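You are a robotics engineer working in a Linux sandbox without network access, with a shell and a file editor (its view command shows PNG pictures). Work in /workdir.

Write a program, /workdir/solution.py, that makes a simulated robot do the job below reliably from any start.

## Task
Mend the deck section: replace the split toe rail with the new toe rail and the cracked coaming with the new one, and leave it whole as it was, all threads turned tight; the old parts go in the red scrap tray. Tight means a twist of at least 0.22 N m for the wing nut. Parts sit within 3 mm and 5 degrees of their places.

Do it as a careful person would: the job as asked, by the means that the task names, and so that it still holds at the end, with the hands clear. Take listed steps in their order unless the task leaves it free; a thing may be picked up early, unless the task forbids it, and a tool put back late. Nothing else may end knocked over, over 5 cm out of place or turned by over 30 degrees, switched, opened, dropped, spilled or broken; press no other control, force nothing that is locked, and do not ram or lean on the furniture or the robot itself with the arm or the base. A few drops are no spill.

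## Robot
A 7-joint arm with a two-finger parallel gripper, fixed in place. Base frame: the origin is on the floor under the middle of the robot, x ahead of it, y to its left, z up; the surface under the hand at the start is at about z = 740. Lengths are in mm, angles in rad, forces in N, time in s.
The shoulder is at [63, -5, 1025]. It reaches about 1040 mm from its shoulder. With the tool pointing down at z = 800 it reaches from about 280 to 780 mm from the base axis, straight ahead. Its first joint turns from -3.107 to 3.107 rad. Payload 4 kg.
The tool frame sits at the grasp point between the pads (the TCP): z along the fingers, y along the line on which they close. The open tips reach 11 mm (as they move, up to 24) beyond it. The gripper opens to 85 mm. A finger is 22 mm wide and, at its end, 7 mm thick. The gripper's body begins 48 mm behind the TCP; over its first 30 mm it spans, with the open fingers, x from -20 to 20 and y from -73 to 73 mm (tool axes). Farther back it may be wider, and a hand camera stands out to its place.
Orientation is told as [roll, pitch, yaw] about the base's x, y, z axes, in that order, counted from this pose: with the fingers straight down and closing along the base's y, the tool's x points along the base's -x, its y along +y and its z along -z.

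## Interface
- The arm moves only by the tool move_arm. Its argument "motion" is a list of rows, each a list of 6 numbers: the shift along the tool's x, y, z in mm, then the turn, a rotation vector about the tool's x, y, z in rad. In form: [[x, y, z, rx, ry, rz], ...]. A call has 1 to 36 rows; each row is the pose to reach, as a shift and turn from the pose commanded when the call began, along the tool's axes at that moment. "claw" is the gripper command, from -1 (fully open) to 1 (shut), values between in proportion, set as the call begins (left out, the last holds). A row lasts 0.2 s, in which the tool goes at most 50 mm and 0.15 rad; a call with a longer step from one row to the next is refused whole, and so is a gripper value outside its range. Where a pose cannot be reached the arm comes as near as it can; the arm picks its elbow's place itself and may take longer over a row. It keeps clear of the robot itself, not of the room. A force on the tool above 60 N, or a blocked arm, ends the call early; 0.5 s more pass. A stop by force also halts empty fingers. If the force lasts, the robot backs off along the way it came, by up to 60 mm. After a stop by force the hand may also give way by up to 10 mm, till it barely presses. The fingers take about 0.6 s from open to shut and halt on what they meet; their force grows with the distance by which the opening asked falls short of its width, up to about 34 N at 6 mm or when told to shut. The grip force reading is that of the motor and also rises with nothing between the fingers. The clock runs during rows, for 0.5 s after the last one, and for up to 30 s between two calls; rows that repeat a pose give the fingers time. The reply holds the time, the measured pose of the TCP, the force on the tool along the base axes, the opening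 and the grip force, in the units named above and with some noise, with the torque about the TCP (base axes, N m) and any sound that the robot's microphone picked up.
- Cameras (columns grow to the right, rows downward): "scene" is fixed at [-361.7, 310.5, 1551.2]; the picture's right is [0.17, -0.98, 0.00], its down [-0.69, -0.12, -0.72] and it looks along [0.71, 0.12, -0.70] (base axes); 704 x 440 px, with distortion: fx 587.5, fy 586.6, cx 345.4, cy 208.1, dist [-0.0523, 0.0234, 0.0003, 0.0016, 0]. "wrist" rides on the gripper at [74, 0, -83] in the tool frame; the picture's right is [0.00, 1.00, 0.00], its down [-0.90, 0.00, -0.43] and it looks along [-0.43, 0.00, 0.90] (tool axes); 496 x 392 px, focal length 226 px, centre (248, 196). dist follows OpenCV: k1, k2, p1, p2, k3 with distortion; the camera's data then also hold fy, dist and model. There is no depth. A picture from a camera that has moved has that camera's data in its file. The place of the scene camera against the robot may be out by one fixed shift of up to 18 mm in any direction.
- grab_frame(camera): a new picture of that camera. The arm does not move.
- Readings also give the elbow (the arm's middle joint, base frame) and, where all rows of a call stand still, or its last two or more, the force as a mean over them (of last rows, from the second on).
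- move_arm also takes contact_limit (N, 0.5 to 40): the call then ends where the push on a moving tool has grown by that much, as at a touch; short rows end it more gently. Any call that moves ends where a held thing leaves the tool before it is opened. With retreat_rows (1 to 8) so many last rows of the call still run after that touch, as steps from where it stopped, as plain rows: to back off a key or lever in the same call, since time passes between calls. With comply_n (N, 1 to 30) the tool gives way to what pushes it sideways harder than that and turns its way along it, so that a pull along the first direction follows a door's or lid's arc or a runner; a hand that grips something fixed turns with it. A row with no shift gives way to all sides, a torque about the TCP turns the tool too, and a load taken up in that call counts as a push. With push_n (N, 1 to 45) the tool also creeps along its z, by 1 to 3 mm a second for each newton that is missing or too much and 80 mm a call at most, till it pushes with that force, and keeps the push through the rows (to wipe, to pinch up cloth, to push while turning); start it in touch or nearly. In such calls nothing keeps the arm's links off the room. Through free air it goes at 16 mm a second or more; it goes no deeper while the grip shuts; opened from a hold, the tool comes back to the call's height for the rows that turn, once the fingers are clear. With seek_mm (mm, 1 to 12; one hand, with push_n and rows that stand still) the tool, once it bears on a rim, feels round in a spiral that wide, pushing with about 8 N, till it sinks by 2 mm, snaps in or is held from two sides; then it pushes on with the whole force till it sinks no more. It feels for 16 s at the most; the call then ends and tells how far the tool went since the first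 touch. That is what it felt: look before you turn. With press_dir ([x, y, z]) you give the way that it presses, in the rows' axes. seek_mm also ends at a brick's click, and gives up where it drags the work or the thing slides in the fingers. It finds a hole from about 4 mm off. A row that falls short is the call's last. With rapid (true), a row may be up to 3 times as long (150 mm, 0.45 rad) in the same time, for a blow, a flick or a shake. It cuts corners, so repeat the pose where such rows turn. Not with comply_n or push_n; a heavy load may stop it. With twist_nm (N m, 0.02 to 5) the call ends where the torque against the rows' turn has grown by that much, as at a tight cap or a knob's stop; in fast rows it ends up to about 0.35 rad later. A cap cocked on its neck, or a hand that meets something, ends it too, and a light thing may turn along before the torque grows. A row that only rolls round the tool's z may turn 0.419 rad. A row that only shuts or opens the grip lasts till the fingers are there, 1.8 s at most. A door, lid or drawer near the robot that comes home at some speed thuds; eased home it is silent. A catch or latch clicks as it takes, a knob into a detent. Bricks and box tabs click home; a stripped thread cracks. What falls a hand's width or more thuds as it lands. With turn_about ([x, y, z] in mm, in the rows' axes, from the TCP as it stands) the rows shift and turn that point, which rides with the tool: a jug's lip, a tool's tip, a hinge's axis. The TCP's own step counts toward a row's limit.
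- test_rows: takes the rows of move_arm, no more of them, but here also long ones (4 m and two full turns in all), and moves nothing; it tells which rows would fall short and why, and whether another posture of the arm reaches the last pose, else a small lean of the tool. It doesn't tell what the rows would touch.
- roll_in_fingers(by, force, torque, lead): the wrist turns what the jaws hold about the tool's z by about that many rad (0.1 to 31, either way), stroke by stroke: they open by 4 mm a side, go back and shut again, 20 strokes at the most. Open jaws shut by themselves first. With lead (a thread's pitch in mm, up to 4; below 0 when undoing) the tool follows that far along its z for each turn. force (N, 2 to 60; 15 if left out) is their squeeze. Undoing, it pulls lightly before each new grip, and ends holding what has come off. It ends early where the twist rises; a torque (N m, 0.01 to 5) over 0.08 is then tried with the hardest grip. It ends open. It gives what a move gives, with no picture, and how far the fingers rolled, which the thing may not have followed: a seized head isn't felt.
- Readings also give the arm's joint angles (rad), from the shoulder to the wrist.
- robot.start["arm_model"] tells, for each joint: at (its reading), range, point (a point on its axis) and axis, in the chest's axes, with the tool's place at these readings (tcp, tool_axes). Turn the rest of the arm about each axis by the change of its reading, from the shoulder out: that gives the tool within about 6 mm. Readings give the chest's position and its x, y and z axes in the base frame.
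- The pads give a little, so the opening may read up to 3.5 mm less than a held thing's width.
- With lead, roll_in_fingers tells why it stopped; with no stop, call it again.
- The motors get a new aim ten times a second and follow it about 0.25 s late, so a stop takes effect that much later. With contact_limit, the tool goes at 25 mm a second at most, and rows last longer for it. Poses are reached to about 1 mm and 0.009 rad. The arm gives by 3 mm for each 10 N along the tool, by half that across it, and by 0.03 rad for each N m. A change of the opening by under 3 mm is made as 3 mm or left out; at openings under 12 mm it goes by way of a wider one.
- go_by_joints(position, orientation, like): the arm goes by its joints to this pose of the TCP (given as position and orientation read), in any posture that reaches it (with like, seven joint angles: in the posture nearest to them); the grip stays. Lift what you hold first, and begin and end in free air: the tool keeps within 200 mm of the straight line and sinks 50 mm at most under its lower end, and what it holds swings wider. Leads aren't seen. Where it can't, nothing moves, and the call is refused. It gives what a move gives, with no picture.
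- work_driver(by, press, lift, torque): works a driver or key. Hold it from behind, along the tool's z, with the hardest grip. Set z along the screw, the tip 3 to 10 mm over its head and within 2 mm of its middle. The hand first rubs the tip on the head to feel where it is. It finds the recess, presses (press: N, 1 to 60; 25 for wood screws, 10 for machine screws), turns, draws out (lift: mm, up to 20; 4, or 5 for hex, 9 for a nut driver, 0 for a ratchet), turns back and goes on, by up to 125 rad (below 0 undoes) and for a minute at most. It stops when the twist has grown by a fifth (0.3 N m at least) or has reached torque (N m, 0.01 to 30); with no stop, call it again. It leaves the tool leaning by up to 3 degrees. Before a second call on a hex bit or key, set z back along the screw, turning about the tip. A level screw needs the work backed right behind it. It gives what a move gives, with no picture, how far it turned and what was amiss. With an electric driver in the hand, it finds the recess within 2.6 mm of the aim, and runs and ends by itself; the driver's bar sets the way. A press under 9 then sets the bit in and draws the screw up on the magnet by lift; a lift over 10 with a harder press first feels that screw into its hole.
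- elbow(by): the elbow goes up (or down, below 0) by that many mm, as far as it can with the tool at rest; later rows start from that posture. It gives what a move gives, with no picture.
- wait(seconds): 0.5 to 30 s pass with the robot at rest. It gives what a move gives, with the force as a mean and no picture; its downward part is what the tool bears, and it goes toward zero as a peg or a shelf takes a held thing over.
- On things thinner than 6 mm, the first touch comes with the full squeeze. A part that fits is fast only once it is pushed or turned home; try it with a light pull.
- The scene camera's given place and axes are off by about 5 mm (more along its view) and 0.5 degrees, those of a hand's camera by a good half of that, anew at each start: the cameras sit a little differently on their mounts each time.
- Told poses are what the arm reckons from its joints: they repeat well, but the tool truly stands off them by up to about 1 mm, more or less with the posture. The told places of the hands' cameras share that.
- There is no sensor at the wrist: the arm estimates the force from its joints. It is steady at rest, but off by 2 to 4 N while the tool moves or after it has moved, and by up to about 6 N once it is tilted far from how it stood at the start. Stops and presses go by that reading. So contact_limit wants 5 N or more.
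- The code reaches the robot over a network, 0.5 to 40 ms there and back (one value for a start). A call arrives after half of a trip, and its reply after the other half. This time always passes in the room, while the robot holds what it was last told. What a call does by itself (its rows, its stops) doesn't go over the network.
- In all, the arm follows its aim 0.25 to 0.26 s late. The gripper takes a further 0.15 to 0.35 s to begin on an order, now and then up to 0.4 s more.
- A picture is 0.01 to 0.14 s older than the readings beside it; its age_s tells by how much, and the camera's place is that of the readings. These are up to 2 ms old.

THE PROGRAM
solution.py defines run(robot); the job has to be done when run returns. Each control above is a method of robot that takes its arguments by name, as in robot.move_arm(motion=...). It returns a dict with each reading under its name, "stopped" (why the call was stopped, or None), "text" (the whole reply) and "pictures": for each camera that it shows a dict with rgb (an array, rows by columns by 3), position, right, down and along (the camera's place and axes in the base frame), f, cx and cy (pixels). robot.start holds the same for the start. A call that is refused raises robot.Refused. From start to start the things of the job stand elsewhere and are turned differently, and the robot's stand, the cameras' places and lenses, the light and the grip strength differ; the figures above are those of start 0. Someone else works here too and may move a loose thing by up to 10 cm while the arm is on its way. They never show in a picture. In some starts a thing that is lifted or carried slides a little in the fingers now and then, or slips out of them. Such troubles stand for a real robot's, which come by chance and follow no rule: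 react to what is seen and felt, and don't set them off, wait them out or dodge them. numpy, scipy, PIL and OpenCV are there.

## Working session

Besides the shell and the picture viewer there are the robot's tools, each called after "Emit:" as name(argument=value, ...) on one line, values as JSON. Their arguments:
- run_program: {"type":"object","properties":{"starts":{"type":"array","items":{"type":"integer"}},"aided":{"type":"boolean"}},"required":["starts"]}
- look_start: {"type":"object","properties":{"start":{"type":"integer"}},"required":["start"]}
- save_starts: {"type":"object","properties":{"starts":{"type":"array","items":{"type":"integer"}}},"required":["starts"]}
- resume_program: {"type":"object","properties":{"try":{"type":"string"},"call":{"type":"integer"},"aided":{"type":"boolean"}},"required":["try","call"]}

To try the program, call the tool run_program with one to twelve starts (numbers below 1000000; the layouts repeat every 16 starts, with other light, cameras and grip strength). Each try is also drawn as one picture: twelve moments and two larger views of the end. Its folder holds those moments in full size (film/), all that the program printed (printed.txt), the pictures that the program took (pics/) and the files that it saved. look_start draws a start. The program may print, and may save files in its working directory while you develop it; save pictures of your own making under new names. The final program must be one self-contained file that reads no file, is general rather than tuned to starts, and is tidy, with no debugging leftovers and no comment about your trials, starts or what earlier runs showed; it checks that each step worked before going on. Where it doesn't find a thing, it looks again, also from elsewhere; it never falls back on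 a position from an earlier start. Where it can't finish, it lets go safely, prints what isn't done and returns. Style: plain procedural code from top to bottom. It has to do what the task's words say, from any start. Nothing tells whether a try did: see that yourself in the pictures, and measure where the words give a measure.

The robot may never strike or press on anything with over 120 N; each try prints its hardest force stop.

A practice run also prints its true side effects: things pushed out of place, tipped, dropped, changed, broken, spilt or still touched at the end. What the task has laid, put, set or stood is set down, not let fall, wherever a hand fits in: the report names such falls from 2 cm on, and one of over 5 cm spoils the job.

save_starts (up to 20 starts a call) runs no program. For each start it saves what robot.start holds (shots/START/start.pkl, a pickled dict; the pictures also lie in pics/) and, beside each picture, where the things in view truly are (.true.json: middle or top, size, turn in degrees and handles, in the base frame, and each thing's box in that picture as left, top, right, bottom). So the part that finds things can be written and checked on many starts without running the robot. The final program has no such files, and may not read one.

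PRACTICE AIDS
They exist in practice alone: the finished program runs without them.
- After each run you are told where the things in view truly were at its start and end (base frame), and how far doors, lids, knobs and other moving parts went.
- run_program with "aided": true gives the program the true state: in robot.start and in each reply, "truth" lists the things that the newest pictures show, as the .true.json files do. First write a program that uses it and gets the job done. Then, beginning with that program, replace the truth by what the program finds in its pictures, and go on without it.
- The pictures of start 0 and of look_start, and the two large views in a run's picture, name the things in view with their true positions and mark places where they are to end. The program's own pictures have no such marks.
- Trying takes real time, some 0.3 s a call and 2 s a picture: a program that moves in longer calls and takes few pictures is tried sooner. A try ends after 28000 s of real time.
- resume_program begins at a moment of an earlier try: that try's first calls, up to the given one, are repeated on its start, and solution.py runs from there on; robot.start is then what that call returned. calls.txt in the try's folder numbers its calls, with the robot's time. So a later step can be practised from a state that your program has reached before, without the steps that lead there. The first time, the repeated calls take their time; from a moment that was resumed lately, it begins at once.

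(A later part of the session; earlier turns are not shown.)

```bash
cd /workdir && wc -l dev/[a-h]_*.py && cat dev/build.py && cat dev/a_motion.py
```

```text
  228 dev/a_motion.py
  128 dev/b_world.py
  460 dev/c_vision.py
  270 dev/d_find.py
  560 dev/e_handle.py
  167 dev/f_job.py
 1813 total
"""build.py [final] [resume=RUN:STEP] [stop=N] [extra=file]"""
import sys, glob, pickle
o = dict(a.split('=') if '=' in a else (a, 1) for a in sys.argv[1:])
src = ''.join(open(f).read() for f in sorted(glob.glob('/workdir/dev/[a-h]_*.py')))
if 'final' not in o:
    r = o.get('resume'); r = r and (r.split(':')[0], int(r.split(':')[1]))
    if r: print('call', pickle.load(open(f'/workdir/runs/{r[0]}/step{r[1]:02d}.pkl', 'rb'))[0])
    src += f"\nRESUME = {r!r}\nSTOP_AT = {o.get('stop', 99)}\nKEEP = True\nTRACE = ['pick_up', 'onto_studs', 'start_thread', 'set_down', 'back_off', 'search', 'shift_nut', 'drag', 'stand_up', 'wipe', 'unscrew']\n" + open('/workdir/dev/harness.py').read()
    if 'extra' in o: src += open(o['extra']).read()
open('/workdir/solution.py', 'w').write(src)
compile(src, 'solution.py', 'exec')
"""Mend the deck section: change the toe rail and the coaming, and bolt it all down again.

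Lengths are in mm and angles in rad. A hand pose is [x, y, z, roll, lean, yaw]; a positive lean
raises the wrist camera. The deck's frame has x along the rails and y from toe rail to coaming.
"""
import functools
import itertools

import cv2
import numpy as np
from scipy.ndimage import maximum_filter1d
from scipy.spatial.transform import Rotation

PI = np.pi
UP = np.array([0.0, 0.0, 1.0])
TOOL_DOWN = np.diag([-1.0, 1.0, -1.0])
SHOULDER = np.array([60.0, 0.0, 1025.0])
UPPER_ARM, FOREARM = 421.0, 314.0
ARM_SPAN = 728.0
WRIST_LENGTH = 310.0
CAMERA_IN_TOOL = np.array([75.0, 0.0, -85.0])
TABLE = 740.0
# What is known as the job goes on: the state of the robot, and each thing's frame and size as it lies.
S, PLACES, SIZES = {}, {}, {}


class Trouble(Exception):
    """A step went wrong; the text says what."""


# ---------------------------------------------------------------- geometry

def spin(vector):
    return cv2.Rodrigues(np.array(vector, float))[0]


def turned(yaw):
    return spin([0, 0, yaw])


def frame(place, axes=np.eye(3)):
    return np.vstack([np.c_[axes, place], [0, 0, 0, 1]])


def moved(where, points):
    return np.asarray(points) @ where[:3, :3].T + where[:3, 3]


def nudged(where, change):
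    """The frame shifted and turned along its own axes."""
    return where @ frame(change[:3], spin(change[3:]))


def facing(where, like):
    """The frame, or the same turned end for end, whichever points as the other does."""
    return where if where[:, 0] @ like[:, 0] > 0 else nudged(where, [0, 0, 0, 0, 0, PI])


def upright(where):
    return where[2, 2] > 0.95


def lattice(*axes):
    return np.stack(np.meshgrid(*axes, indexing='ij'), -1).reshape(-1, len(axes))


def spaced(low, high, gap):
    return np.linspace(low, high, int(np.ceil(abs(high - low) / gap)) + 1)


def axes_of(pose):
    return turned(pose[5]) @ spin([0, pose[4], 0]) @ spin([pose[3], 0, 0]) @ TOOL_DOWN


def wrap(angle, period=2 * PI):
    return (angle + period / 2) % period - period / 2


def heading(vector):
    return np.arctan2(vector[1], vector[0])


def pose_of(place, axes):
    """The hand pose with these axes, its yaw counted so that the last joint stays in range."""
    roll, lean, yaw = Rotation.from_matrix(axes @ TOOL_DOWN).as_euler('xyz')
    outward = heading(place - SHOULDER) - PI
    return np.r_[place, roll, lean, outward + wrap(yaw - outward)]


def tool_frame(pose):
    return frame(pose[:3], axes_of(pose))


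def pose_at(where):
    return pose_of(where[:3, 3], where[:3, :3])


def hand(place, yaw, lean=0.0):
    return pose_of(np.array(place, float), axes_of([0, 0, 0, 0, lean, yaw]))


def raised(pose, height):
    return pose + np.r_[0, 0, height, 0, 0, 0]


def backed(pose, distance):
    """The pose, drawn back upward in the way that leaves each finger on its side of a thing."""
    across = axes_of(pose)[:, 1]
    way = UP - across[2] * across
    return pose + np.r_[distance * way / np.linalg.norm(way), 0, 0, 0]


def wrist_of(pose):
    """Where the wrist is, seen from the shoulder."""
    return pose[:3] - WRIST_LENGTH * axes_of(pose)[:, 2] - SHOULDER


def overreach(pose):
    """By about how much the pose is too far for the arm or for its wrist."""
    return max(np.linalg.norm(wrist_of(pose)) - ARM_SPAN, 300 * (wrist_joints(pose)[0] - 1.95))


def wrist_joints(pose):
    """What the last two joints read at this pose when the elbow is up."""
    wrist = wrist_of(pose)
    span = np.linalg.norm(wrist)
    bend = np.arccos(np.clip((span ** 2 + FOREARM ** 2 - UPPER_ARM ** 2) / (2 * span * FOREARM), -1, 1))
    slope, azimuth = np.arcsin(wrist[2] / span) - bend, heading(wrist)
    forearm = np.array([np.cos(slope) * np.cos(azimuth), np.cos(slope) * np.sin(azimuth), np.sin(slope)])
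    forearm, plain = forearm @ axes_of(pose), pose[5] - azimuth + PI
    off = wrap(heading(forearm) - plain)
    return np.arccos(forearm[2]) * np.sign(np.cos(off)), plain + off


def wrist_twist(pose):
    return wrist_joints(pose)[1]


def cramped(pose):
    """Whether the pose is too near the robot, or asks for a wrist that is all but straight."""
    wrist = wrist_of(pose)
    return (np.linalg.norm(pose[:2]) < 290 or np.linalg.norm(wrist) < 265 or np.linalg.norm(wrist[:2]) < 170
            or wrist_joints(pose)[0] < 0.35)


def in_reach(pose):
    return overreach(pose) <= 0 and not cramped(pose) and abs(wrist_twist(pose)) < 2.7


def drawn_in(pose):
    """The pose, moved toward the robot or away from it as far as the arm's reach asks."""
    pose = np.array(pose, float)
    inward = np.r_[SHOULDER[:2] - pose[:2], 0, 0, 0, 0]
    inward *= 3 / np.linalg.norm(inward)
    while overreach(pose) > 0 and not cramped(pose):
        pose += inward
    while cramped(pose) and overreach(pose) < -4:
        pose -= inward
    return pose


# ---------------------------------------------------------------- moving the arm

def take_readings(reply):
    """Keeps the measured pose, its yaw counted on from the pose last aimed at."""
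    now = np.r_[reply['position'], reply['orientation']].astype(float)
    now[5] = S['aim'][5] + wrap(now[5] - S['aim'][5])
    S.update(now=now, width=reply['gripper_width'], stopped=reply['stopped'] or '',
             joints=reply['joint angles'])
    held = S['held']
    if held:
        PLACES[held] = tool_frame(now) @ np.linalg.inv(S['grasp'])
        if 'left the tool' in S['stopped'] or S['width'] < 2:
            S.update(held=None, aim=now.copy())
            S['fallen'].add(held)
            raise Trouble('the %s slipped out of the fingers' % held)


def send(poses, opening=None, **options):
    """Runs through the poses, one to a row, and keeps track of the pose that the arm aims at."""
    S['in view'] = None
    if opening is not None:
        options['claw'] = float(np.clip(1 - opening / 42.5, -1, 1))
    poses = [np.array(pose, float) for pose in poses]
    while poses:
        start, axes = S['aim'], axes_of(S['aim'])
        count = 1 + max(i for i in range(min(36, len(poses)))
                        if i == 0 or all(abs(p[5] - start[5]) < PI + 0.01 for p in poses[:i + 1]))
        batch, poses = poses[:count], poses[count:]
        rows = []
        for pose in batch:
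            turn = Rotation.from_matrix(axes.T @ axes_of(pose)).as_rotvec()
            if rows and np.linalg.norm(turn - rows[-1][3:]) > PI:
                turn *= 1 - 2 * PI / np.linalg.norm(turn)
            rows.append([float(x) for x in np.r_[axes.T @ (pose[:3] - start[:3]), turn]])
        reply = S['robot'].move_arm(motion=rows, **options)
        S['aim'] = (start + batch[-1]) / 2
        take_readings(reply)
        S['aim'] = batch[-1]
        if "on the row's line" in S['stopped']:
            weight = np.array([1, 1, 1, 100, 100, 100])
            line, gone = (batch[-1] - start) * weight, (S['now'] - start) * weight
            S['aim'] = start + (batch[-1] - start) * (gone @ line) / (line @ line)
        elif S['stopped'] or 'out of reach' in reply['text']:
            S.update(aim=S['now'].copy(), stopped=S['stopped'] or 'out of reach')
        if S['stopped']:
            return False
    return True


def path(*goals, step=45.0, swing=0.14, start=None):
    """Rows from the present aim through the goals, on straight lines."""
    poses, last = [], S['aim'] if start is None else start
    for goal in goals:
        change = goal - last
        count = max(1, np.linalg.norm(change[:3]) / step, np.abs(change[3:]).sum() / swing)
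        count = int(np.ceil(count - 1e-6))
        poses += [last + change * (i + 1) / count for i in range(count)]
        last = goal
    return poses


def go(*goals, step=45.0, **options):
    return send(path(*goals, step=step), **options)


def set_opening(width):
    send([S['aim']], opening=width)
```

```bash
cd /workdir && cat dev/b_world.py
```

```text
# ---------------------------------------------------------------- the things, as boxes

DECK, TRAY = 'deck', 'scrap tray'
OLD_RAIL, NEW_RAIL, TRACK = 'split toe rail', 'new toe rail', 'sheet track'
OLD_COAMING, NEW_COAMING, CAP = 'cracked coaming', 'new coaming', 'coaming cap'
NUTS = ['wing nut %d' % number for number in (1, 2, 3, 4)]
BARS = [OLD_RAIL, NEW_RAIL, TRACK, OLD_COAMING, NEW_COAMING, CAP]
SHAPES = {DECK: (370, 190, 42), TRAY: (175, 355, 35), TRACK: (270, 24, 10), CAP: (320, 30, 12),
          OLD_RAIL: (320, 32, 38), NEW_RAIL: (320, 32, 38),
          OLD_COAMING: (320, 24, 84), NEW_COAMING: (320, 24, 84), **dict.fromkeys(NUTS, (41, 17, 21))}
# Where the middle of each part belongs, seen from the middle of the deck.
SEATS = {OLD_RAIL: (0, -57, 40), NEW_RAIL: (0, -57, 40), TRACK: (0, -57, 64),
         OLD_COAMING: (0, 53, 63), NEW_COAMING: (0, 53, 63), CAP: (0, 53, 111),
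         NUTS[0]: (100, -57, 79.5), NUTS[1]: (-100, -57, 79.5),
         NUTS[2]: (100, 53, 127.5), NUTS[3]: (-100, 53, 127.5)}
HOLE_AT = 100.0
HOLE_RADIUS = 5.0
STUD_SPARE = 14.0
THREAD = 8.0
LYING = 1.71
TRAY_FLOOR = 4.0
MAP_CELL = 4.0
MAP_CORNER = np.array([-520.0, -700.0])
MAP_SHAPE = (400, 470)


def lay(name, sideways):
    """Takes the bar to lie on its side from now on, or to stand; the z of its frame points up in both cases."""
    SIZES[name] = np.array(SHAPES[name], float)[[0, 2, 1] if sideways else [0, 1, 2]]


def on_side(name):
    return SIZES[name][1] != SHAPES[name][1]


def seat(name):
    return PLACES[DECK] @ frame(SEATS[name])


def stud_top(name):
    """Height of the studs that this part sits on."""
    return seat(NUTS[0] if SEATS[name][1] < 0 else NUTS[2])[2, 3] - SIZES[NUTS[0]][2] / 2 + STUD_SPARE


def skin(name, gap=10.0):
    """Points on the faces of a thing's box, in its own frame."""
    half = SIZES[name] / 2
    points = lattice(*[spaced(-h, h, gap) for h in half])
    return points[(np.abs(points) > half - 0.01).any(1)]


def footprint(name, gap):
    """Points on the underside of a thing's box, in its own frame."""
    length, width, height = SIZES[name] / 2
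    return lattice(spaced(-length, length, gap), spaced(-width, width, gap), [-height])


def boxes_of(name):
    """Middle and size of the boxes that make up a thing, in its own frame."""
    length, width, height = SIZES[name]
    if name == TRAY:
        return ([((0, 0, (TRAY_FLOOR - height) / 2), (length, width, TRAY_FLOOR))]
                + [((side * (length / 2 - 4), 0, 0), (6, width - 2, height)) for side in (-1, 1)]
                + [((0, side * (width / 2 - 4), 0), (length - 2, 6, height)) for side in (-1, 1)])
    boxes = [((0, 0, 0), SIZES[name])]
    if name == DECK:
        boxes += [((x, 0, -10), (46, 232, 22)) for x in (-130, 130)]
        for x, y, z in (SEATS[nut] for nut in NUTS):
            top = z - SIZES[NUTS[0]][2] / 2 + STUD_SPARE
            boxes.append(((x, y, top / 2), (8, 8, top)))
    return boxes


def entry(starts, ways, margin=0.0, skip=()):
    """How far along each ray it first enters a known thing; infinite where it meets none."""
    nearest = np.full(np.broadcast(starts, ways).shape[:-1], np.inf)
    for name, where in PLACES.items():
        if name in skip:
            continue
        start, way = (starts - where[:3, 3]) @ where[:3, :3], ways @ where[:3, :3]
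        way = np.where(np.abs(way) < 1e-9, 1e-9, way)
        for middle, size in boxes_of(name):
            centre, half = (middle - start) / way, (np.array(size) / 2 + margin) / np.abs(way)
            near, far = (centre - half).max(-1), (centre + half).min(-1)
            nearest = np.where((near < far) & (far > 0), np.minimum(nearest, near), nearest)
    return nearest


def map_points(height):
    cells = lattice(np.arange(MAP_SHAPE[0]), np.arange(MAP_SHAPE[1]))
    return np.c_[MAP_CORNER + MAP_CELL * cells, np.full(len(cells), height)].reshape(*MAP_SHAPE, 3)


def on_map(layer, points):
    cells = np.rint((points[..., :2] - MAP_CORNER) / MAP_CELL).astype(int)
    cells = np.clip(cells, 0, np.array(MAP_SHAPE) - 1)
    return layer[cells[..., 0], cells[..., 1]]


def ground(points, margin=0.0, skip=(), clutter=True):
    """Height of what lies under each point, with all things grown sideways by the margin."""
    above = points * [1, 1, 0] + 2000 * UP
    known = 2000 - entry(above, -UP, margin, skip) - margin
    return np.maximum(known, on_map(S['clutter'], points) if clutter else TABLE)


def tip_reach(opening):
    return np.interp(opening, [0, 17, 32, 50, 85], [24.0, 24.4, 23.6, 20.7, 10.7])


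@functools.lru_cache(maxsize=None)
def hand_points(opening):
    """Points on the outside of the hand and its camera, in the tool frame."""
    gap, tip = opening / 2, tip_reach(opening)
    slabs = [(-11, 11, gap, gap + 8, tip), (-11, 11, gap, gap + 20, tip - 34),
             (-14, 14, gap, gap + 32, tip - 44), (-20, 20, 0, max(gap + 32, 50), -48),
             (-20, 20, 0, 73, -65), (-40, 40, 0, 45, -78), (45, 105, 0, 25, -62), (-42, 42, 0, 45, -130)]
    points = np.vstack([lattice(spaced(x0, x1, 12), spaced(y0, y1, 12), [z]) for x0, x1, y0, y1, z in slabs]
                       + [lattice([-46, 0, 46], [0, 23, 46], [-165, -200, -235, -270, -310])])
    return np.vstack([points, points * [1, -1, 1]])


def headroom(poses, points, margin, skip=()):
    """For each pose, how far the points that ride with the tool stay over what is under them."""
    riding = np.array([moved(tool_frame(pose), points) for pose in poses])
    return (riding[..., 2] - ground(riding, margin, skip)).min(1)
```

```bash
cd /workdir && sed -n 1,290p dev/e_handle.py
```

```text
# ---------------------------------------------------------------- picking up and setting down

NUT_GRIP = 16.0
SWAY = 0.14
PROBES = [(0, 0), (1, 0), (-1, 0), (0, 1), (0, -1), (1, 1), (-1, -1), (1, -1), (-1, 1),
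          (2, 0), (-2, 0), (3, 0), (-3, 0)]


def grasps(name, shifts=(0, 10, 20, 35, 50, -10, -20, -35, -50)):
    """The ways to grip an upright thing from above: a cost, the tool's frame in the thing's, the width."""
    _, width, height = SIZES[name]
    if name in NUTS:
        return [(20 * abs(skew), tool_frame(np.array([0, 0, NUT_GRIP, 0, 0, side + skew])), width)
                for side in (0, PI) for skew in (0, -0.3, 0.3)]
    found = []
    for side, shift, lean in itertools.product((0, PI), shifts, (0, 0.15, 0.3, 0.45, 0.6)):
        lowest = 1.5 - height / 2 + tip_reach(width) * np.cos(lean) + 11 * np.sin(lean)
        grasp = tool_frame(np.array([-shift * np.cos(side), 0, max(height / 2 - 3, lowest), 0, lean, side]))
        hole = moved(np.linalg.inv(grasp), [-HOLE_AT * np.cos(side), 0, height / 2]) - CAMERA_IN_TOOL
        hidden = hole[0] > 0.19 * hole[2]
        found.append(((shift * height / 500) ** 2 + (shift / 30) ** 2 + 3 * hidden
                      + (lean / (0.2 if height < 20 else 0.5)) ** 2, grasp, width))
    return found


def underside(nut, where):
    return moved(where, np.vstack(nut_pieces()))[:, 2].min()


def pinch(nut, point, turn, width):
    """The tool's frame in the nut's, so turned, with the fingertips at this point and just over the ground."""
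    axes = axes_of([0, 0, 0, *turn])
    floor = ground(PLACES[nut][None, :3, 3], 0, [nut], False)[0]
    tip = np.r_[point[:2], floor + 1 + 11 * abs(axes[2, 0]) + (width / 2 + 20) * abs(axes[2, 1])]
    return np.linalg.inv(PLACES[nut]) @ frame(tip - tip_reach(width) * axes[:, 2], axes)


def pinches(nut):
    """Grips on a nut however it lies, good enough to lift it out of a tight place."""
    where, found = PLACES[nut], []
    for turn, lean, shift in itertools.product(np.arange(24) * PI / 12, (0, 0.15, 0.3, 0.45, 0.6, -0.15, -0.3),
                                               (0, -4, 4, -8, 8)):
        yaw = heading(where[:, 0]) + turn
        grasp = pinch(nut, where[:3, 3] - turned(yaw)[:, 0] * shift, (0, lean, yaw), 17)
        found.append((abs(shift + 12 * lean) / 2 + 5 * abs(lean) + 3 * abs(np.sin(2 * turn)) + abs(np.sin(turn)),
                      grasp, min(41, 20 + 36 * abs(np.sin(turn)))))
    return found


def lift_needed(name, where):
    """How far the thing has to rise from there to be clear of its neighbours."""
    points = moved(where, skin(name, 14))
    return max(20, (ground(points, 12, [name]) - points[:, 2]).max() + 14)


def hand_fits(pose, name, opening, width):
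    """Whether the hand can reach the pose from above, and open and shut there."""
    points = np.vstack([hand_points(opening), hand_points(width)])
    return in_reach(pose) and headroom([pose], points, 2.5, [name])[0] > 0.5


def plan_grasp(name, grips, targets):
    """The best of these grips that suits both where the thing is and one of the targets.

    Returns the tool's frame in the thing's, the width gripped, the opening to come with and the target.
    """
    options, lift = [], lift_needed(name, PLACES[name])
    drops = [lift_needed(name, target) for target in targets]
    for cost, grasp, width in grips:
        here = pose_at(PLACES[name] @ grasp)
        spares = list(itertools.takewhile(lambda spare: in_reach(raised(here, lift))
                                          and hand_fits(here, name, width + spare, width), (9, 16, 24)))
        for rank, target in enumerate(targets if spares else []):
            there = pose_at(target @ grasp)
            if in_reach(raised(there, drops[rank])):
                turn = abs(there[5] - here[5]) + 0.5 * (abs(wrist_twist(here)) + abs(wrist_twist(there)))
                options += [(cost + 0.5 * turn + 0.05 * rank + 40 / spare, len(options), spare,
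                             (grasp, width, width + spare, target), there) for spare in spares]
    for *_, plan, there in sorted(options)[:2500]:
        if hand_fits(there, name, plan[2], plan[1]):
            return plan
    return None


def both_ways(targets):
    return [nudged(target, [0, 0, 0, 0, 0, flip]) for target in targets for flip in (0, PI)]


def lower(depth, limit, step=2.0):
    """Goes down until the hand feels a push; returns how far short of the depth it ended."""
    goal = raised(S['aim'], -depth)
    go(goal, step=step, contact_limit=limit)
    return S['now'][2] - goal[2]


def top_over(name, pose):
    """How far the hand has to be drawn back from this pose for its fingertips to pass over the thing."""
    way = backed(pose, 1)[:3] - pose[:3]
    near = moved(PLACES[name], skin(name)) - pose[:3]
    near = near[np.linalg.norm(near[:, :2], axis=1) < 70]
    return (near @ way).max(initial=-20) + 26


def check_from_above(name):
    """Takes a last look at the thing from just over it, and follows a small shift."""
    planned, before = PLACES[name], S['match']
    quality = recognise(snap(), name)
    shift, turn = (PLACES[name] - planned)[:3, 3], wrap(heading(PLACES[name][:, 0]) - heading(planned[:, 0]))
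    if quality < before - 0.12 and np.linalg.norm(shift) < 12 and (quality or name in S['doubted']):
        PLACES[name] = planned
    elif not quality or np.linalg.norm(shift) > 6 or abs(turn) > (0.4 if name in NUTS else 0.1):
        S['doubted'].add(name)
        raise Trouble('the %s is not where it seemed to be' % name)
    elif name in NUTS:
        PLACES[name] = frame(planned[:3, 3] + shift * [1, 1, 0], turned(turn) @ planned[:3, :3])
    S['doubted'].discard(name)


def grip(name, grasp, width, opening):
    """Comes down round the thing and shuts the fingers on it."""
    set_opening(opening)
    pose = pose_at(PLACES[name] @ grasp)
    clear = top_over(name, pose) + 14
    travel(backed(pose, clear), 8)
    check_from_above(name)
    pose = pose_at(PLACES[name] @ grasp)
    go(backed(pose, clear - 6))
    if not go(pose, step=5, contact_limit=12) and S['now'][2] > pose[2] + 2.5:
        S['fallen'] |= {name} & set(BARS)
        raise Trouble('the fingers struck something at the %s' % name)
    set_opening(0)
    if not (6 < S['width'] < width + 4 if name in NUTS else abs(S['width'] - width + 0.5) < 2.5):
        S['fallen'] |= {name} & set(BARS)
        raise Trouble('the fingers did not close on the %s' % name)
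    offset = np.linalg.inv(tool_frame(pose)) @ tool_frame(S['now'])
    S['rested'][name] = PLACES[name]
    S.update(held=name, opening=opening, grasp=grasp @ frame(offset[:3, 3] * [1, 0, 1]), sway=SWAY)


def pick_up(name, plan):
    """Grips and lifts the thing as planned, and returns the target of the plan."""
    grip(name, *plan[:3])
    go(raised(S['aim'], lift_needed(name, PLACES[name])), step=15)
    if name in BARS and not check_in_hand():
        raise Trouble('the %s tipped in the fingers' % name)
    return plan[3]


def check_in_hand():
    """Looks how the held bar sits between the fingers, where it may have slid; tells whether it hangs level."""
    name = S['held']
    view, before, fits = snap(), PLACES[name], []
    for angle, shift in itertools.product((0, 0.15, -0.15, 0.35, -0.35, 0.6, -0.6, 0.9, -0.9), (0, -12, 12)):
        PLACES[name] = nudged(tool_frame(S['now']) @ pivoted(angle), [shift, 0, 0, 0, 0, 0])
        quality = fit([view], [name], [6, 1, 2, 0, 0.03, 0.01], reaches=(16, 10, 6, 3, 2))
        slide = np.linalg.inv(before) @ PLACES[name]
        tip = Rotation.from_matrix(slide[:3, :3]).as_rotvec()[1]
        fits.append((quality - 0.3 * (abs(tip) > 0.13), tip, slide[0, 3], slide[2, 3]))
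        if fits[-1][0] > 0.7:
            break
    _, tip, slid, sunk = max(fits + [(0.61, 0, 0, 0)])
    PLACES[name] = before
    if abs(tip) > 0.13:
        S['sway'] = abs(tip) + SWAY
        return False
    PLACES[name] = nudged(before, [slid, 0, sunk * (abs(sunk) > 7), 0, tip * (abs(tip) > 0.06), 0])
    S.update(grasp=np.linalg.inv(PLACES[name]) @ tool_frame(S['now']), sway=SWAY)
    return True


def carry_to(target):
    """Brings the held thing over the target, clear of all that stands there; tells whether it hangs level."""
    name = S['held']
    height = lift_needed(name, target)
    dip = SIZES[name][0] / 2 * np.sin(S['sway'] - SWAY / 2)
    travel(drawn_in(raised(pose_at(target @ S['grasp']), height + dip)))
    level = name in NUTS or check_in_hand()
    if level:
        go(raised(pose_at(target @ S['grasp']), height))
    return level


def let_go():
    """Opens the fingers and draws them clear of what they held."""
    name, S['held'] = S['held'], None
    set_opening(S['opening'])
    go(backed(S['aim'], max(10, top_over(name, S['aim']) + 12)))


def set_down(target):
    """Puts the held thing down at the target and lets go once it stands."""
    name = S['held']
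    carry_to(target)
    for _ in range(2):
        short = lower(S['now'][2] - pose_at(target @ S['grasp'])[2] + 8, 8, step=3)
        if short < 13:
            break
    if short > (26 if name in NUTS else 16):
        go(raised(S['aim'], 15))
        raise Trouble('something is in the way under the %s' % name)
    let_go()
    PLACES[name] = S['rested'][name] = target


def roomy(name, spot):
    """Whether the thing, standing at this spot, is clear of all else and easy to grip."""
    plain = sorted(grasps(name, [0]), key=lambda option: option[0])[:6 if name in NUTS else 2]
    poses = [pose for pose in (pose_at(spot @ grasp) for _, grasp, _ in plain) if in_reach(raised(pose, 70))]
    width = SIZES[name][1]
    return (2 * len(poses) >= len(plain)
            and ground(moved(spot, skin(name, 20)), 18 if name in NUTS else 10, [name]).max() <= TABLE
            and all(hand_fits(pose, name, width + 28, width) for pose in poses))


def free_spots(name, near, count, kept=None, apart=1, turn=0.0):
    """Places on the bare table where the thing can wait, the nearest to this point first."""
    deck, margin = PLACES[DECK], 18 if name in NUTS else 10
    height = TABLE + SIZES[name][2] / 2 - deck[2, 3]
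    places = moved(deck, lattice(np.arange(-500, 501, 10 * apart), np.arange(-200, 301, 6 * apart), [height]))
    axes = deck[:3, :3] @ turned(turn)
    feet = places[:, None] + footprint(name, 20) @ axes.T
    taken = np.uint8(ground(map_points(TABLE), margin - 4, [name]) > TABLE)
    free = (on_map(S['bare'], feet).min(1) > margin) & ~on_map(taken, feet).any(1)
    if kept is not None:
        free &= (np.abs(moved(np.linalg.inv(kept), places))[:, :2] > [200, 60]).any(1)
    edge = on_map(S['table edge'], feet).min(1)
    cost = np.linalg.norm(places - near, axis=1) + 2 * np.maximum(0, (90 if name in NUTS else 45) - edge)
    for part in {NEW_RAIL, NEW_COAMING} - {name}:
        if PLACES[part][2, 3] < TABLE + SIZES[part][2]:
            cost += 200 * (np.abs(moved(np.linalg.inv(PLACES[part]), feet))[..., :2] < [180, 100]).all(-1).any(1)
    spots = (frame(places[index], axes) for index in sorted(np.flatnonzero(free), key=cost.__getitem__))
    return list(itertools.islice((spot for spot in spots if roomy(name, spot)), count))


def park(near, kept=None):
    """Sets what the hand holds down on a free spot of the table, or failing that where it came from."""
    name = S['held']
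    options = [(abs(pose_at(spot @ S['grasp'])[5] - S['aim'][5]) + 0.1 * (rank // 2), rank, spot)
               for rank, spot in enumerate(both_ways(free_spots(name, near, 30, kept)))]
    for _, _, spot in sorted(options):
        pose = pose_at(spot @ S['grasp'])
        if in_reach(raised(pose, 50)) and hand_fits(pose, name, S['opening'], S['width']):
            return set_down(spot)
    if name not in S['rested']:
        raise Trouble('there is no free spot for the %s' % name)
    set_down(S['rested'][name])


def handy(nut, target):
    """Whether a nut that is let go like this comes to lie where it is easy to take up again."""
    if -0.95 < target[2, 2] < 0.8:
        yaws = [heading(-target[:, 2])]
    else:
        yaws = heading(target[:, 0]) + np.array([0, PI]) + PI / 2 * (target[2, 2] < 0)
    return any(in_reach(raised(pose, 50)) and abs(wrist_twist(pose)) < 2
               and headroom([pose], hand_points(60), 10, [nut])[0] > 0
               for pose in (hand(np.r_[target[:2, 3], TABLE + 26], yaw) for yaw in yaws))


def shift_nut(nut):
    """Moves a nut that has fallen awkwardly to the open table, and if it can, tips it toward its foot there."""
    where = PLACES[nut]
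    spots = free_spots(nut, where[:3, 3], 30, apart=4)

    def resting(axes):
        tilted = [frame(spot[:3, 3], turned(yaw) @ axes) for spot in spots for yaw in np.arange(12) * PI / 6]
        return [frame((TABLE + 1.5 - underside(nut, target)) * UP) @ target
                for target in tilted if handy(nut, target)]

    plan, roll = None, np.arctan2(where[2, 1], where[2, 2])
    if not upright(where) and abs(where[2, 0]) < 0.25:
        by_wing_tips = [(3 * lean, pinch(nut, moved(where, [0, 0, 7 - 18 * lean]),
                                         (0, -lean, heading(where[:, 0]) + turn), 41), 41)
                        for turn in (-PI / 2, PI / 2) for lean in (0, 0.15, 0.3)]
        rolls = [np.copysign(0.55, roll)] if abs(roll) < 2.6 else [2.4, -2.4]
        plan = plan_grasp(nut, by_wing_tips, [target for end in rolls for target in resting(spin([end, 0, 0]))])
    plan = plan or plan_grasp(nut, pinches(nut), resting(where[:3, :3])[:40])
    if plan is None:
        return rake(nut)
    target = pick_up(nut, plan)
    carry_to(target)
    go(pose_at(target @ S['grasp']), step=3, contact_limit=8)
    let_go()
    del S['rested'][nut]


def stand_up(name):
    """Tips a bar that lies on its side so far that it settles on its foot; tells whether there was a way."""
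```

```bash
cd /workdir && sed -n 291,560p dev/e_handle.py
```

```text
    _, width, height = SIZES[name]
    grips = [(cost, frame(14 * UP) @ grasp, width) for cost, grasp, _ in grasps(name, (0, 20, -20)) if cost < 5]
    spots = both_ways([spot for turn in np.arange(6) * PI / 6
                       for spot in free_spots(name, PLACES[name][:3, 3], 10, apart=5, turn=turn)])
    roll = np.arctan2(width, height) + 0.2
    rise = (width * np.sin(roll) + height * np.cos(roll) - height) / 2 + 5
    plan = plan_grasp(name, grips, [nudged(spot, [0, 0, rise, side * roll, 0, 0])
                                    for spot in spots for side in (-1, 1)])
    if plan:
        target = pick_up(name, plan)
        S['opening'] = width + 5
        set_down(target)
        S['fallen'].add(name)
    return bool(plan)


def supported(name, where):
    """Whether the thing would lie safely there, on the table or on something higher."""
    floor = ground(PLACES[name][None, :3, 3], 0, [name], False)[0]
    return (np.abs(ground(moved(where, lattice([-10, 10], [-8, 8], [0])), 0, [name]) - floor).max() < 2
            and (floor > TABLE or on_map(S['bare'], moved(where, footprint(name, 14))).min() > 8))


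def liftable(name, where):
    """Whether the bar could lie there, and be lifted from there by about its middle."""
    if where[2, 3] - SIZES[name][2] / 2 < TABLE + 2:
        return supported(name, where) and roomy(name, where)
    return supported(name, where) and any(hand_fits(pose_at(where @ grasp), name, width + 18, width)
                                          for cost, grasp, width in grasps(name, (0, 35, -35)) if cost < 12)


def drag(name):
    """Slides a bar to where it can be lifted, by whatever part of it the fingers get at."""
    where, points = PLACES[name], footprint(name, 6)
    floor = where[2, 3] - SIZES[name][2] / 2
    grips = [(grasp, width, width + spare) for _, grasp, width in
             sorted(grasps(name, range(-150, 151, 25)), key=lambda option: option[0]) for spare in (24, 12)
             if hand_fits(pose_at(where @ grasp), name, width + spare, width)][:40:4]
    moves = lattice(np.arange(-180, 181, 30), np.arange(-120, 121, 15), [0], [0], [0], np.arange(-3, 4) * 0.2)
    for move in sorted(moves, key=lambda move: np.linalg.norm(move * [1, 1, 0, 0, 0, 250]))[1:] if grips else []:
        goal = nudged(where, move)
        if ground(moved(goal, points), 2, [name]).max() < floor + 4 and liftable(name, goal):
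            for grasp, width, opening in grips:
                poses = path(pose_at(goal @ grasp), start=pose_at(where @ grasp), step=12, swing=0.05)
                swept = np.array([moved(tool_frame(pose) @ np.linalg.inv(grasp), points) for pose in poses])
                if (ground(swept, -1, [name]).max() < floor + 4
                        and all(hand_fits(pose, name, opening, width) for pose in poses)):
                    grip(name, grasp, width, opening)
                    go(raised(pose_at(goal @ S['grasp']), 1), step=8, contact_limit=15)
                    let_go()
                    del S['rested'][name]
                    return
    rake(name)


def rake(name):
    """Presses the shut fingertips on a low thing that they cannot get round, and wipes it into the open."""
    where = PLACES[name]
    points = moved(where, np.vstack(nut_pieces())[::3] if name in NUTS else skin(name, 14))
    floor, top = ground(where[None, :3, 3], 0, [name], False)[0], points[:, 2].max()
    spots = moved(where, lattice([0, 40, -40, 80, -80, 120, -120], [0, 7, -7], [SIZES[name][2] / 2]))
    if name in NUTS:
        spots = [np.r_[spot[:2], top] for spot in moved(where, lattice([0], [0, 7, -7], [0]))]
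    presses = [hand(spot + (11 * abs(lean) - 3) * UP - tip_reach(0) * axes_of([0, 0, 0, 0, lean, yaw])[:, 2], yaw, lean)
               for spot in spots for lean in (0, 0.2, -0.2)
               for yaw in heading(PLACES[DECK][:, 0]) + np.arange(8) * PI / 4]
    presses = [pose for pose in presses if top < floor + 45 and hand_fits(pose, name, 0, 0)][:40]

    def in_the_open(shift):
        goal = frame(np.r_[where[:2, 3], floor + SIZES[name][2] / 2] + shift, turned(heading(where[:, 0])))
        if name in NUTS:
            return abs(ground(points + shift, 16, [name]) - floor).max() < 1 and supported(name, goal)
        return supported(name, goal) and any(hand_fits(pose_at(goal @ grasp), name, width + 26, width)
                                             for _, grasp, width in grasps(name, (0, 120, -120))[::5])

    for shift in sorted(lattice(*[np.arange(-120, 121, 10)] * 2, [0]), key=np.linalg.norm)[9:] if presses else []:
        if ((ground(points + np.linspace(0, 1, 12)[:, None, None] * shift, -1, [name])
             <= ground(points, 3, [name]).clip(floor + 1)).all() and in_the_open(shift)):
            for pose in presses:
                if all(hand_fits(pose + np.r_[share * shift, 0, 0, 0], name, 0, 0) for share in (0.3, 0.6, 1)):
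                    return wipe(name, pose, shift)
    raise Trouble('the fingers cannot get at the %s' % name)


def wipe(name, pose, shift):
    set_opening(0)
    travel(raised(pose, 15), 8)
    lower(25, 6)
    go(S['aim'] + np.r_[shift, 0, 0, 0], step=5, push_n=10, press_dir=list(-axes_of(pose)[2]))
    S['aim'] = S['now'].copy()
    go(raised(S['aim'], 30))
    set_opening(TURNING_GAP)
    PLACES[name] = frame(shift) @ PLACES[name]
    S['fallen'] |= {name} & set(BARS)
    S['rested'].pop(name, None)


def tray_spots(name):
    """Places in the tray where the part can stand."""
    tray, spots = PLACES[TRAY], []
    for across in (36, -36, 46, -46, 20, -20, 0, 60, -60):
        height = TRAY_FLOOR + (SIZES[name][2] - SIZES[TRAY][2]) / 2
        spot = nudged(tray, [across, 0, height, 0, 0, PI / 2])
        if ground(moved(spot, skin(name)), 6, [name]).max() < TABLE + TRAY_FLOOR + 1:
            spots.append(spot)
    return both_ways(sorted(spots[:2], key=lambda spot: np.linalg.norm(spot[:2, 3] - PLACES[DECK][:2, 3]))
                     + spots[2:])


def sink_onto(target, drop, limit, size):
    """Tries spots round the target until the held thing, at this height over it, sinks onto the studs."""
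    name = S['held']
    for shift in PROBES:
        pose = pose_at(nudged(target, np.r_[size * shift[0], size * shift[1], 0, 0, 0, 0]) @ S['grasp'])
        go(raised(pose, drop + 5))
        lower(16, limit, step=1.5)
        if PLACES[name][2, 3] - target[2, 3] < drop - 3:
            return True
        go(raised(S['aim'], 8))
    return False


def onto_studs(target):
    """Lowers the held bar over both its studs, down to its seat, and lets go."""
    name = S['held']
    over = stud_top(name) - (target[2, 3] - SIZES[name][2] / 2)

    def height():
        return PLACES[name][2, 3] - target[2, 3]

    for _ in range(2):
        if not carry_to(target):
            raise Trouble('the %s tipped in the fingers' % name)
        if sink_onto(target, over, 14, 3.5):
            for _ in range(2):
                if height() > 4:
                    lower(height() + 8, 14, step=5)
            if height() < 8:
                let_go()
                PLACES[name] = target
                return
            go(raised(S['aim'], over + 20 - height()), step=20)
    raise Trouble('the %s does not go over its studs' % name)


# ---------------------------------------------------------------- the wing nuts

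PITCH = 1.25
TIGHT = 0.6
TURNING_GAP = 50.0


def stroke_ends(nut, height, yaw):
    """The two hand poses, half a turn apart, between which this nut is worked: the lesser yaw first."""
    pose = hand(seat(nut)[:3, 3] + (NUT_GRIP + height) * UP, yaw)
    if wrist_twist(pose) > 0:
        pose[5] -= PI
    return pose, pose + np.r_[0, 0, 0, 0, 0, PI]


def turn_to(pose, swing=0.4, **options):
    return send(path(pose, swing=swing), **options)


def grip_nut(nut):
    set_opening(0)
    if not 12.5 < S['width'] < 19:
        raise Trouble('the fingers did not close on the %s' % nut)


def comes_loose():
    """Pulls lightly at the gripped nut, and tells whether it follows."""
    pose, before = S['aim'].copy(), S['now'][2]
    pose[2] = before
    go(raised(pose, 2.5))
    if S['now'][2] - before > 1.4:
        return True
    go(pose)
    return False


def align_deck(nut, touches):
    """Sets the deck's frame by where the jaws, which centre themselves on a nut, have felt its stud."""
    across = np.array([axes_of(pose)[:2, 1] for pose in touches])
    along = (across * np.array(touches)[:, :2]).sum(1)
    S['felt'][nut] = np.linalg.lstsq(across, along, rcond=None)[0]
    pair = [other for other in S['felt'] if SEATS[other][1] == SEATS[nut][1]]
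    deck, felt = PLACES[DECK].copy(), np.array([S['felt'][other] for other in pair])
    if len(pair) == 2:
        deck[:3, :3] = turned(heading((felt[0] - felt[1]) * SEATS[pair[0]][0]))
    deck[:2, 3] += (felt - moved(deck, [SEATS[other] for other in pair])[:, :2]).mean(0)
    if np.abs(deck - PLACES[DECK]).max() < 4:
        PLACES[DECK] = deck


def lifted_off(nut):
    """Lifts the gripped nut off its stud if it is free of the thread, and tells whether it was."""
    if PLACES[nut][2, 3] - seat(nut)[2, 3] < THREAD - 1.5 or not comes_loose():
        return False
    S.update(held=nut, opening=44.0, sway=SWAY, grasp=tool_frame(np.array([0, 0, NUT_GRIP, 0, 0, 0])))
    S['screwed'].discard(nut)
    S['rested'].pop(nut, None)
    go(raised(S['aim'], 20), step=10)
    return True


def unscrew(nut):
    """Undoes the nut by half turns, and lifts it off its stud."""
    yaw, touches = heading(PLACES[nut][:, 0]), []
    risen = PLACES[nut][2, 3] - seat(nut)[2, 3]
    set_opening(TURNING_GAP)
    travel(raised(stroke_ends(nut, risen, yaw)[0], 30), 8)
    if lower(30, 12, step=5) > 3:
        raise Trouble('the fingers struck something at the %s' % nut)
    for stroke in range(26):
        grip_nut(nut)
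        if stroke == 0 and lifted_off(nut):
            return
        start = stroke_ends(nut, risen, yaw)[0]
        risen = min(risen + PITCH / 2, THREAD)
        end = stroke_ends(nut, risen, yaw)[1]
        if stroke in (1, 2):
            touches.append(S['now'])
            turn_to((start + end) / 2)
            touches.append(S['now'])
        if not turn_to(end):
            raise Trouble('the %s does not turn' % nut)
        PLACES[nut] = frame(seat(nut)[:3, 3] + risen * UP, turned(yaw))
        if stroke == 2:
            align_deck(nut, touches + [S['now']])
        if lifted_off(nut):
            return
        set_opening(TURNING_GAP)
        turn_to(stroke_ends(nut, risen, yaw)[0])
    raise Trouble('the %s does not come off' % nut)


def start_thread(nut, target):
    """Sets the held nut on its stud and gives it a half turn; it then has to hold against a pull."""
    for _ in range(2):
        carry_to(target)
        if S['width'] > 12.5 and sink_onto(target, STUD_SPARE, 8, 1.5):
            turn_to(S['aim'] - np.r_[0, 0, PITCH / 2, 0, 0, PI])
            if not comes_loose():
                S['held'] = None
                S['screwed'].add(nut)
                return
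            go(raised(S['aim'], 25), step=10)
    raise Trouble('the %s does not take the thread' % nut)


def tighten(nut):
    """Runs the nut, which the hand is at, down by half turns until it is tight."""
    yaw, height = heading(PLACES[DECK][:, 0]), THREAD - PITCH / 2
    for _ in range(22):
        set_opening(TURNING_GAP)
        turn_to(stroke_ends(nut, height, yaw)[1])
        grip_nut(nut)
        height = max(height - PITCH / 2, 0)
        end = stroke_ends(nut, height, yaw)[0]
        while not turn_to(end, swing=0.1 if height < 1.5 else 0.3, twist_nm=TIGHT):
            further = S['aim'] - np.r_[0, 0, 0, 0, 0, 0.45]
            if not turn_to(further, swing=0.07, twist_nm=TIGHT - 0.1):
                PLACES[nut] = frame(seat(nut)[:3, 3] + height * UP, turned(S['aim'][5]))
                set_opening(TURNING_GAP)
                go(raised(S['aim'], 35))
                if height > 2.5:
                    raise Trouble('the %s binds before it is down' % nut)
                return
    raise Trouble('the %s does not get tight' % nut)
```

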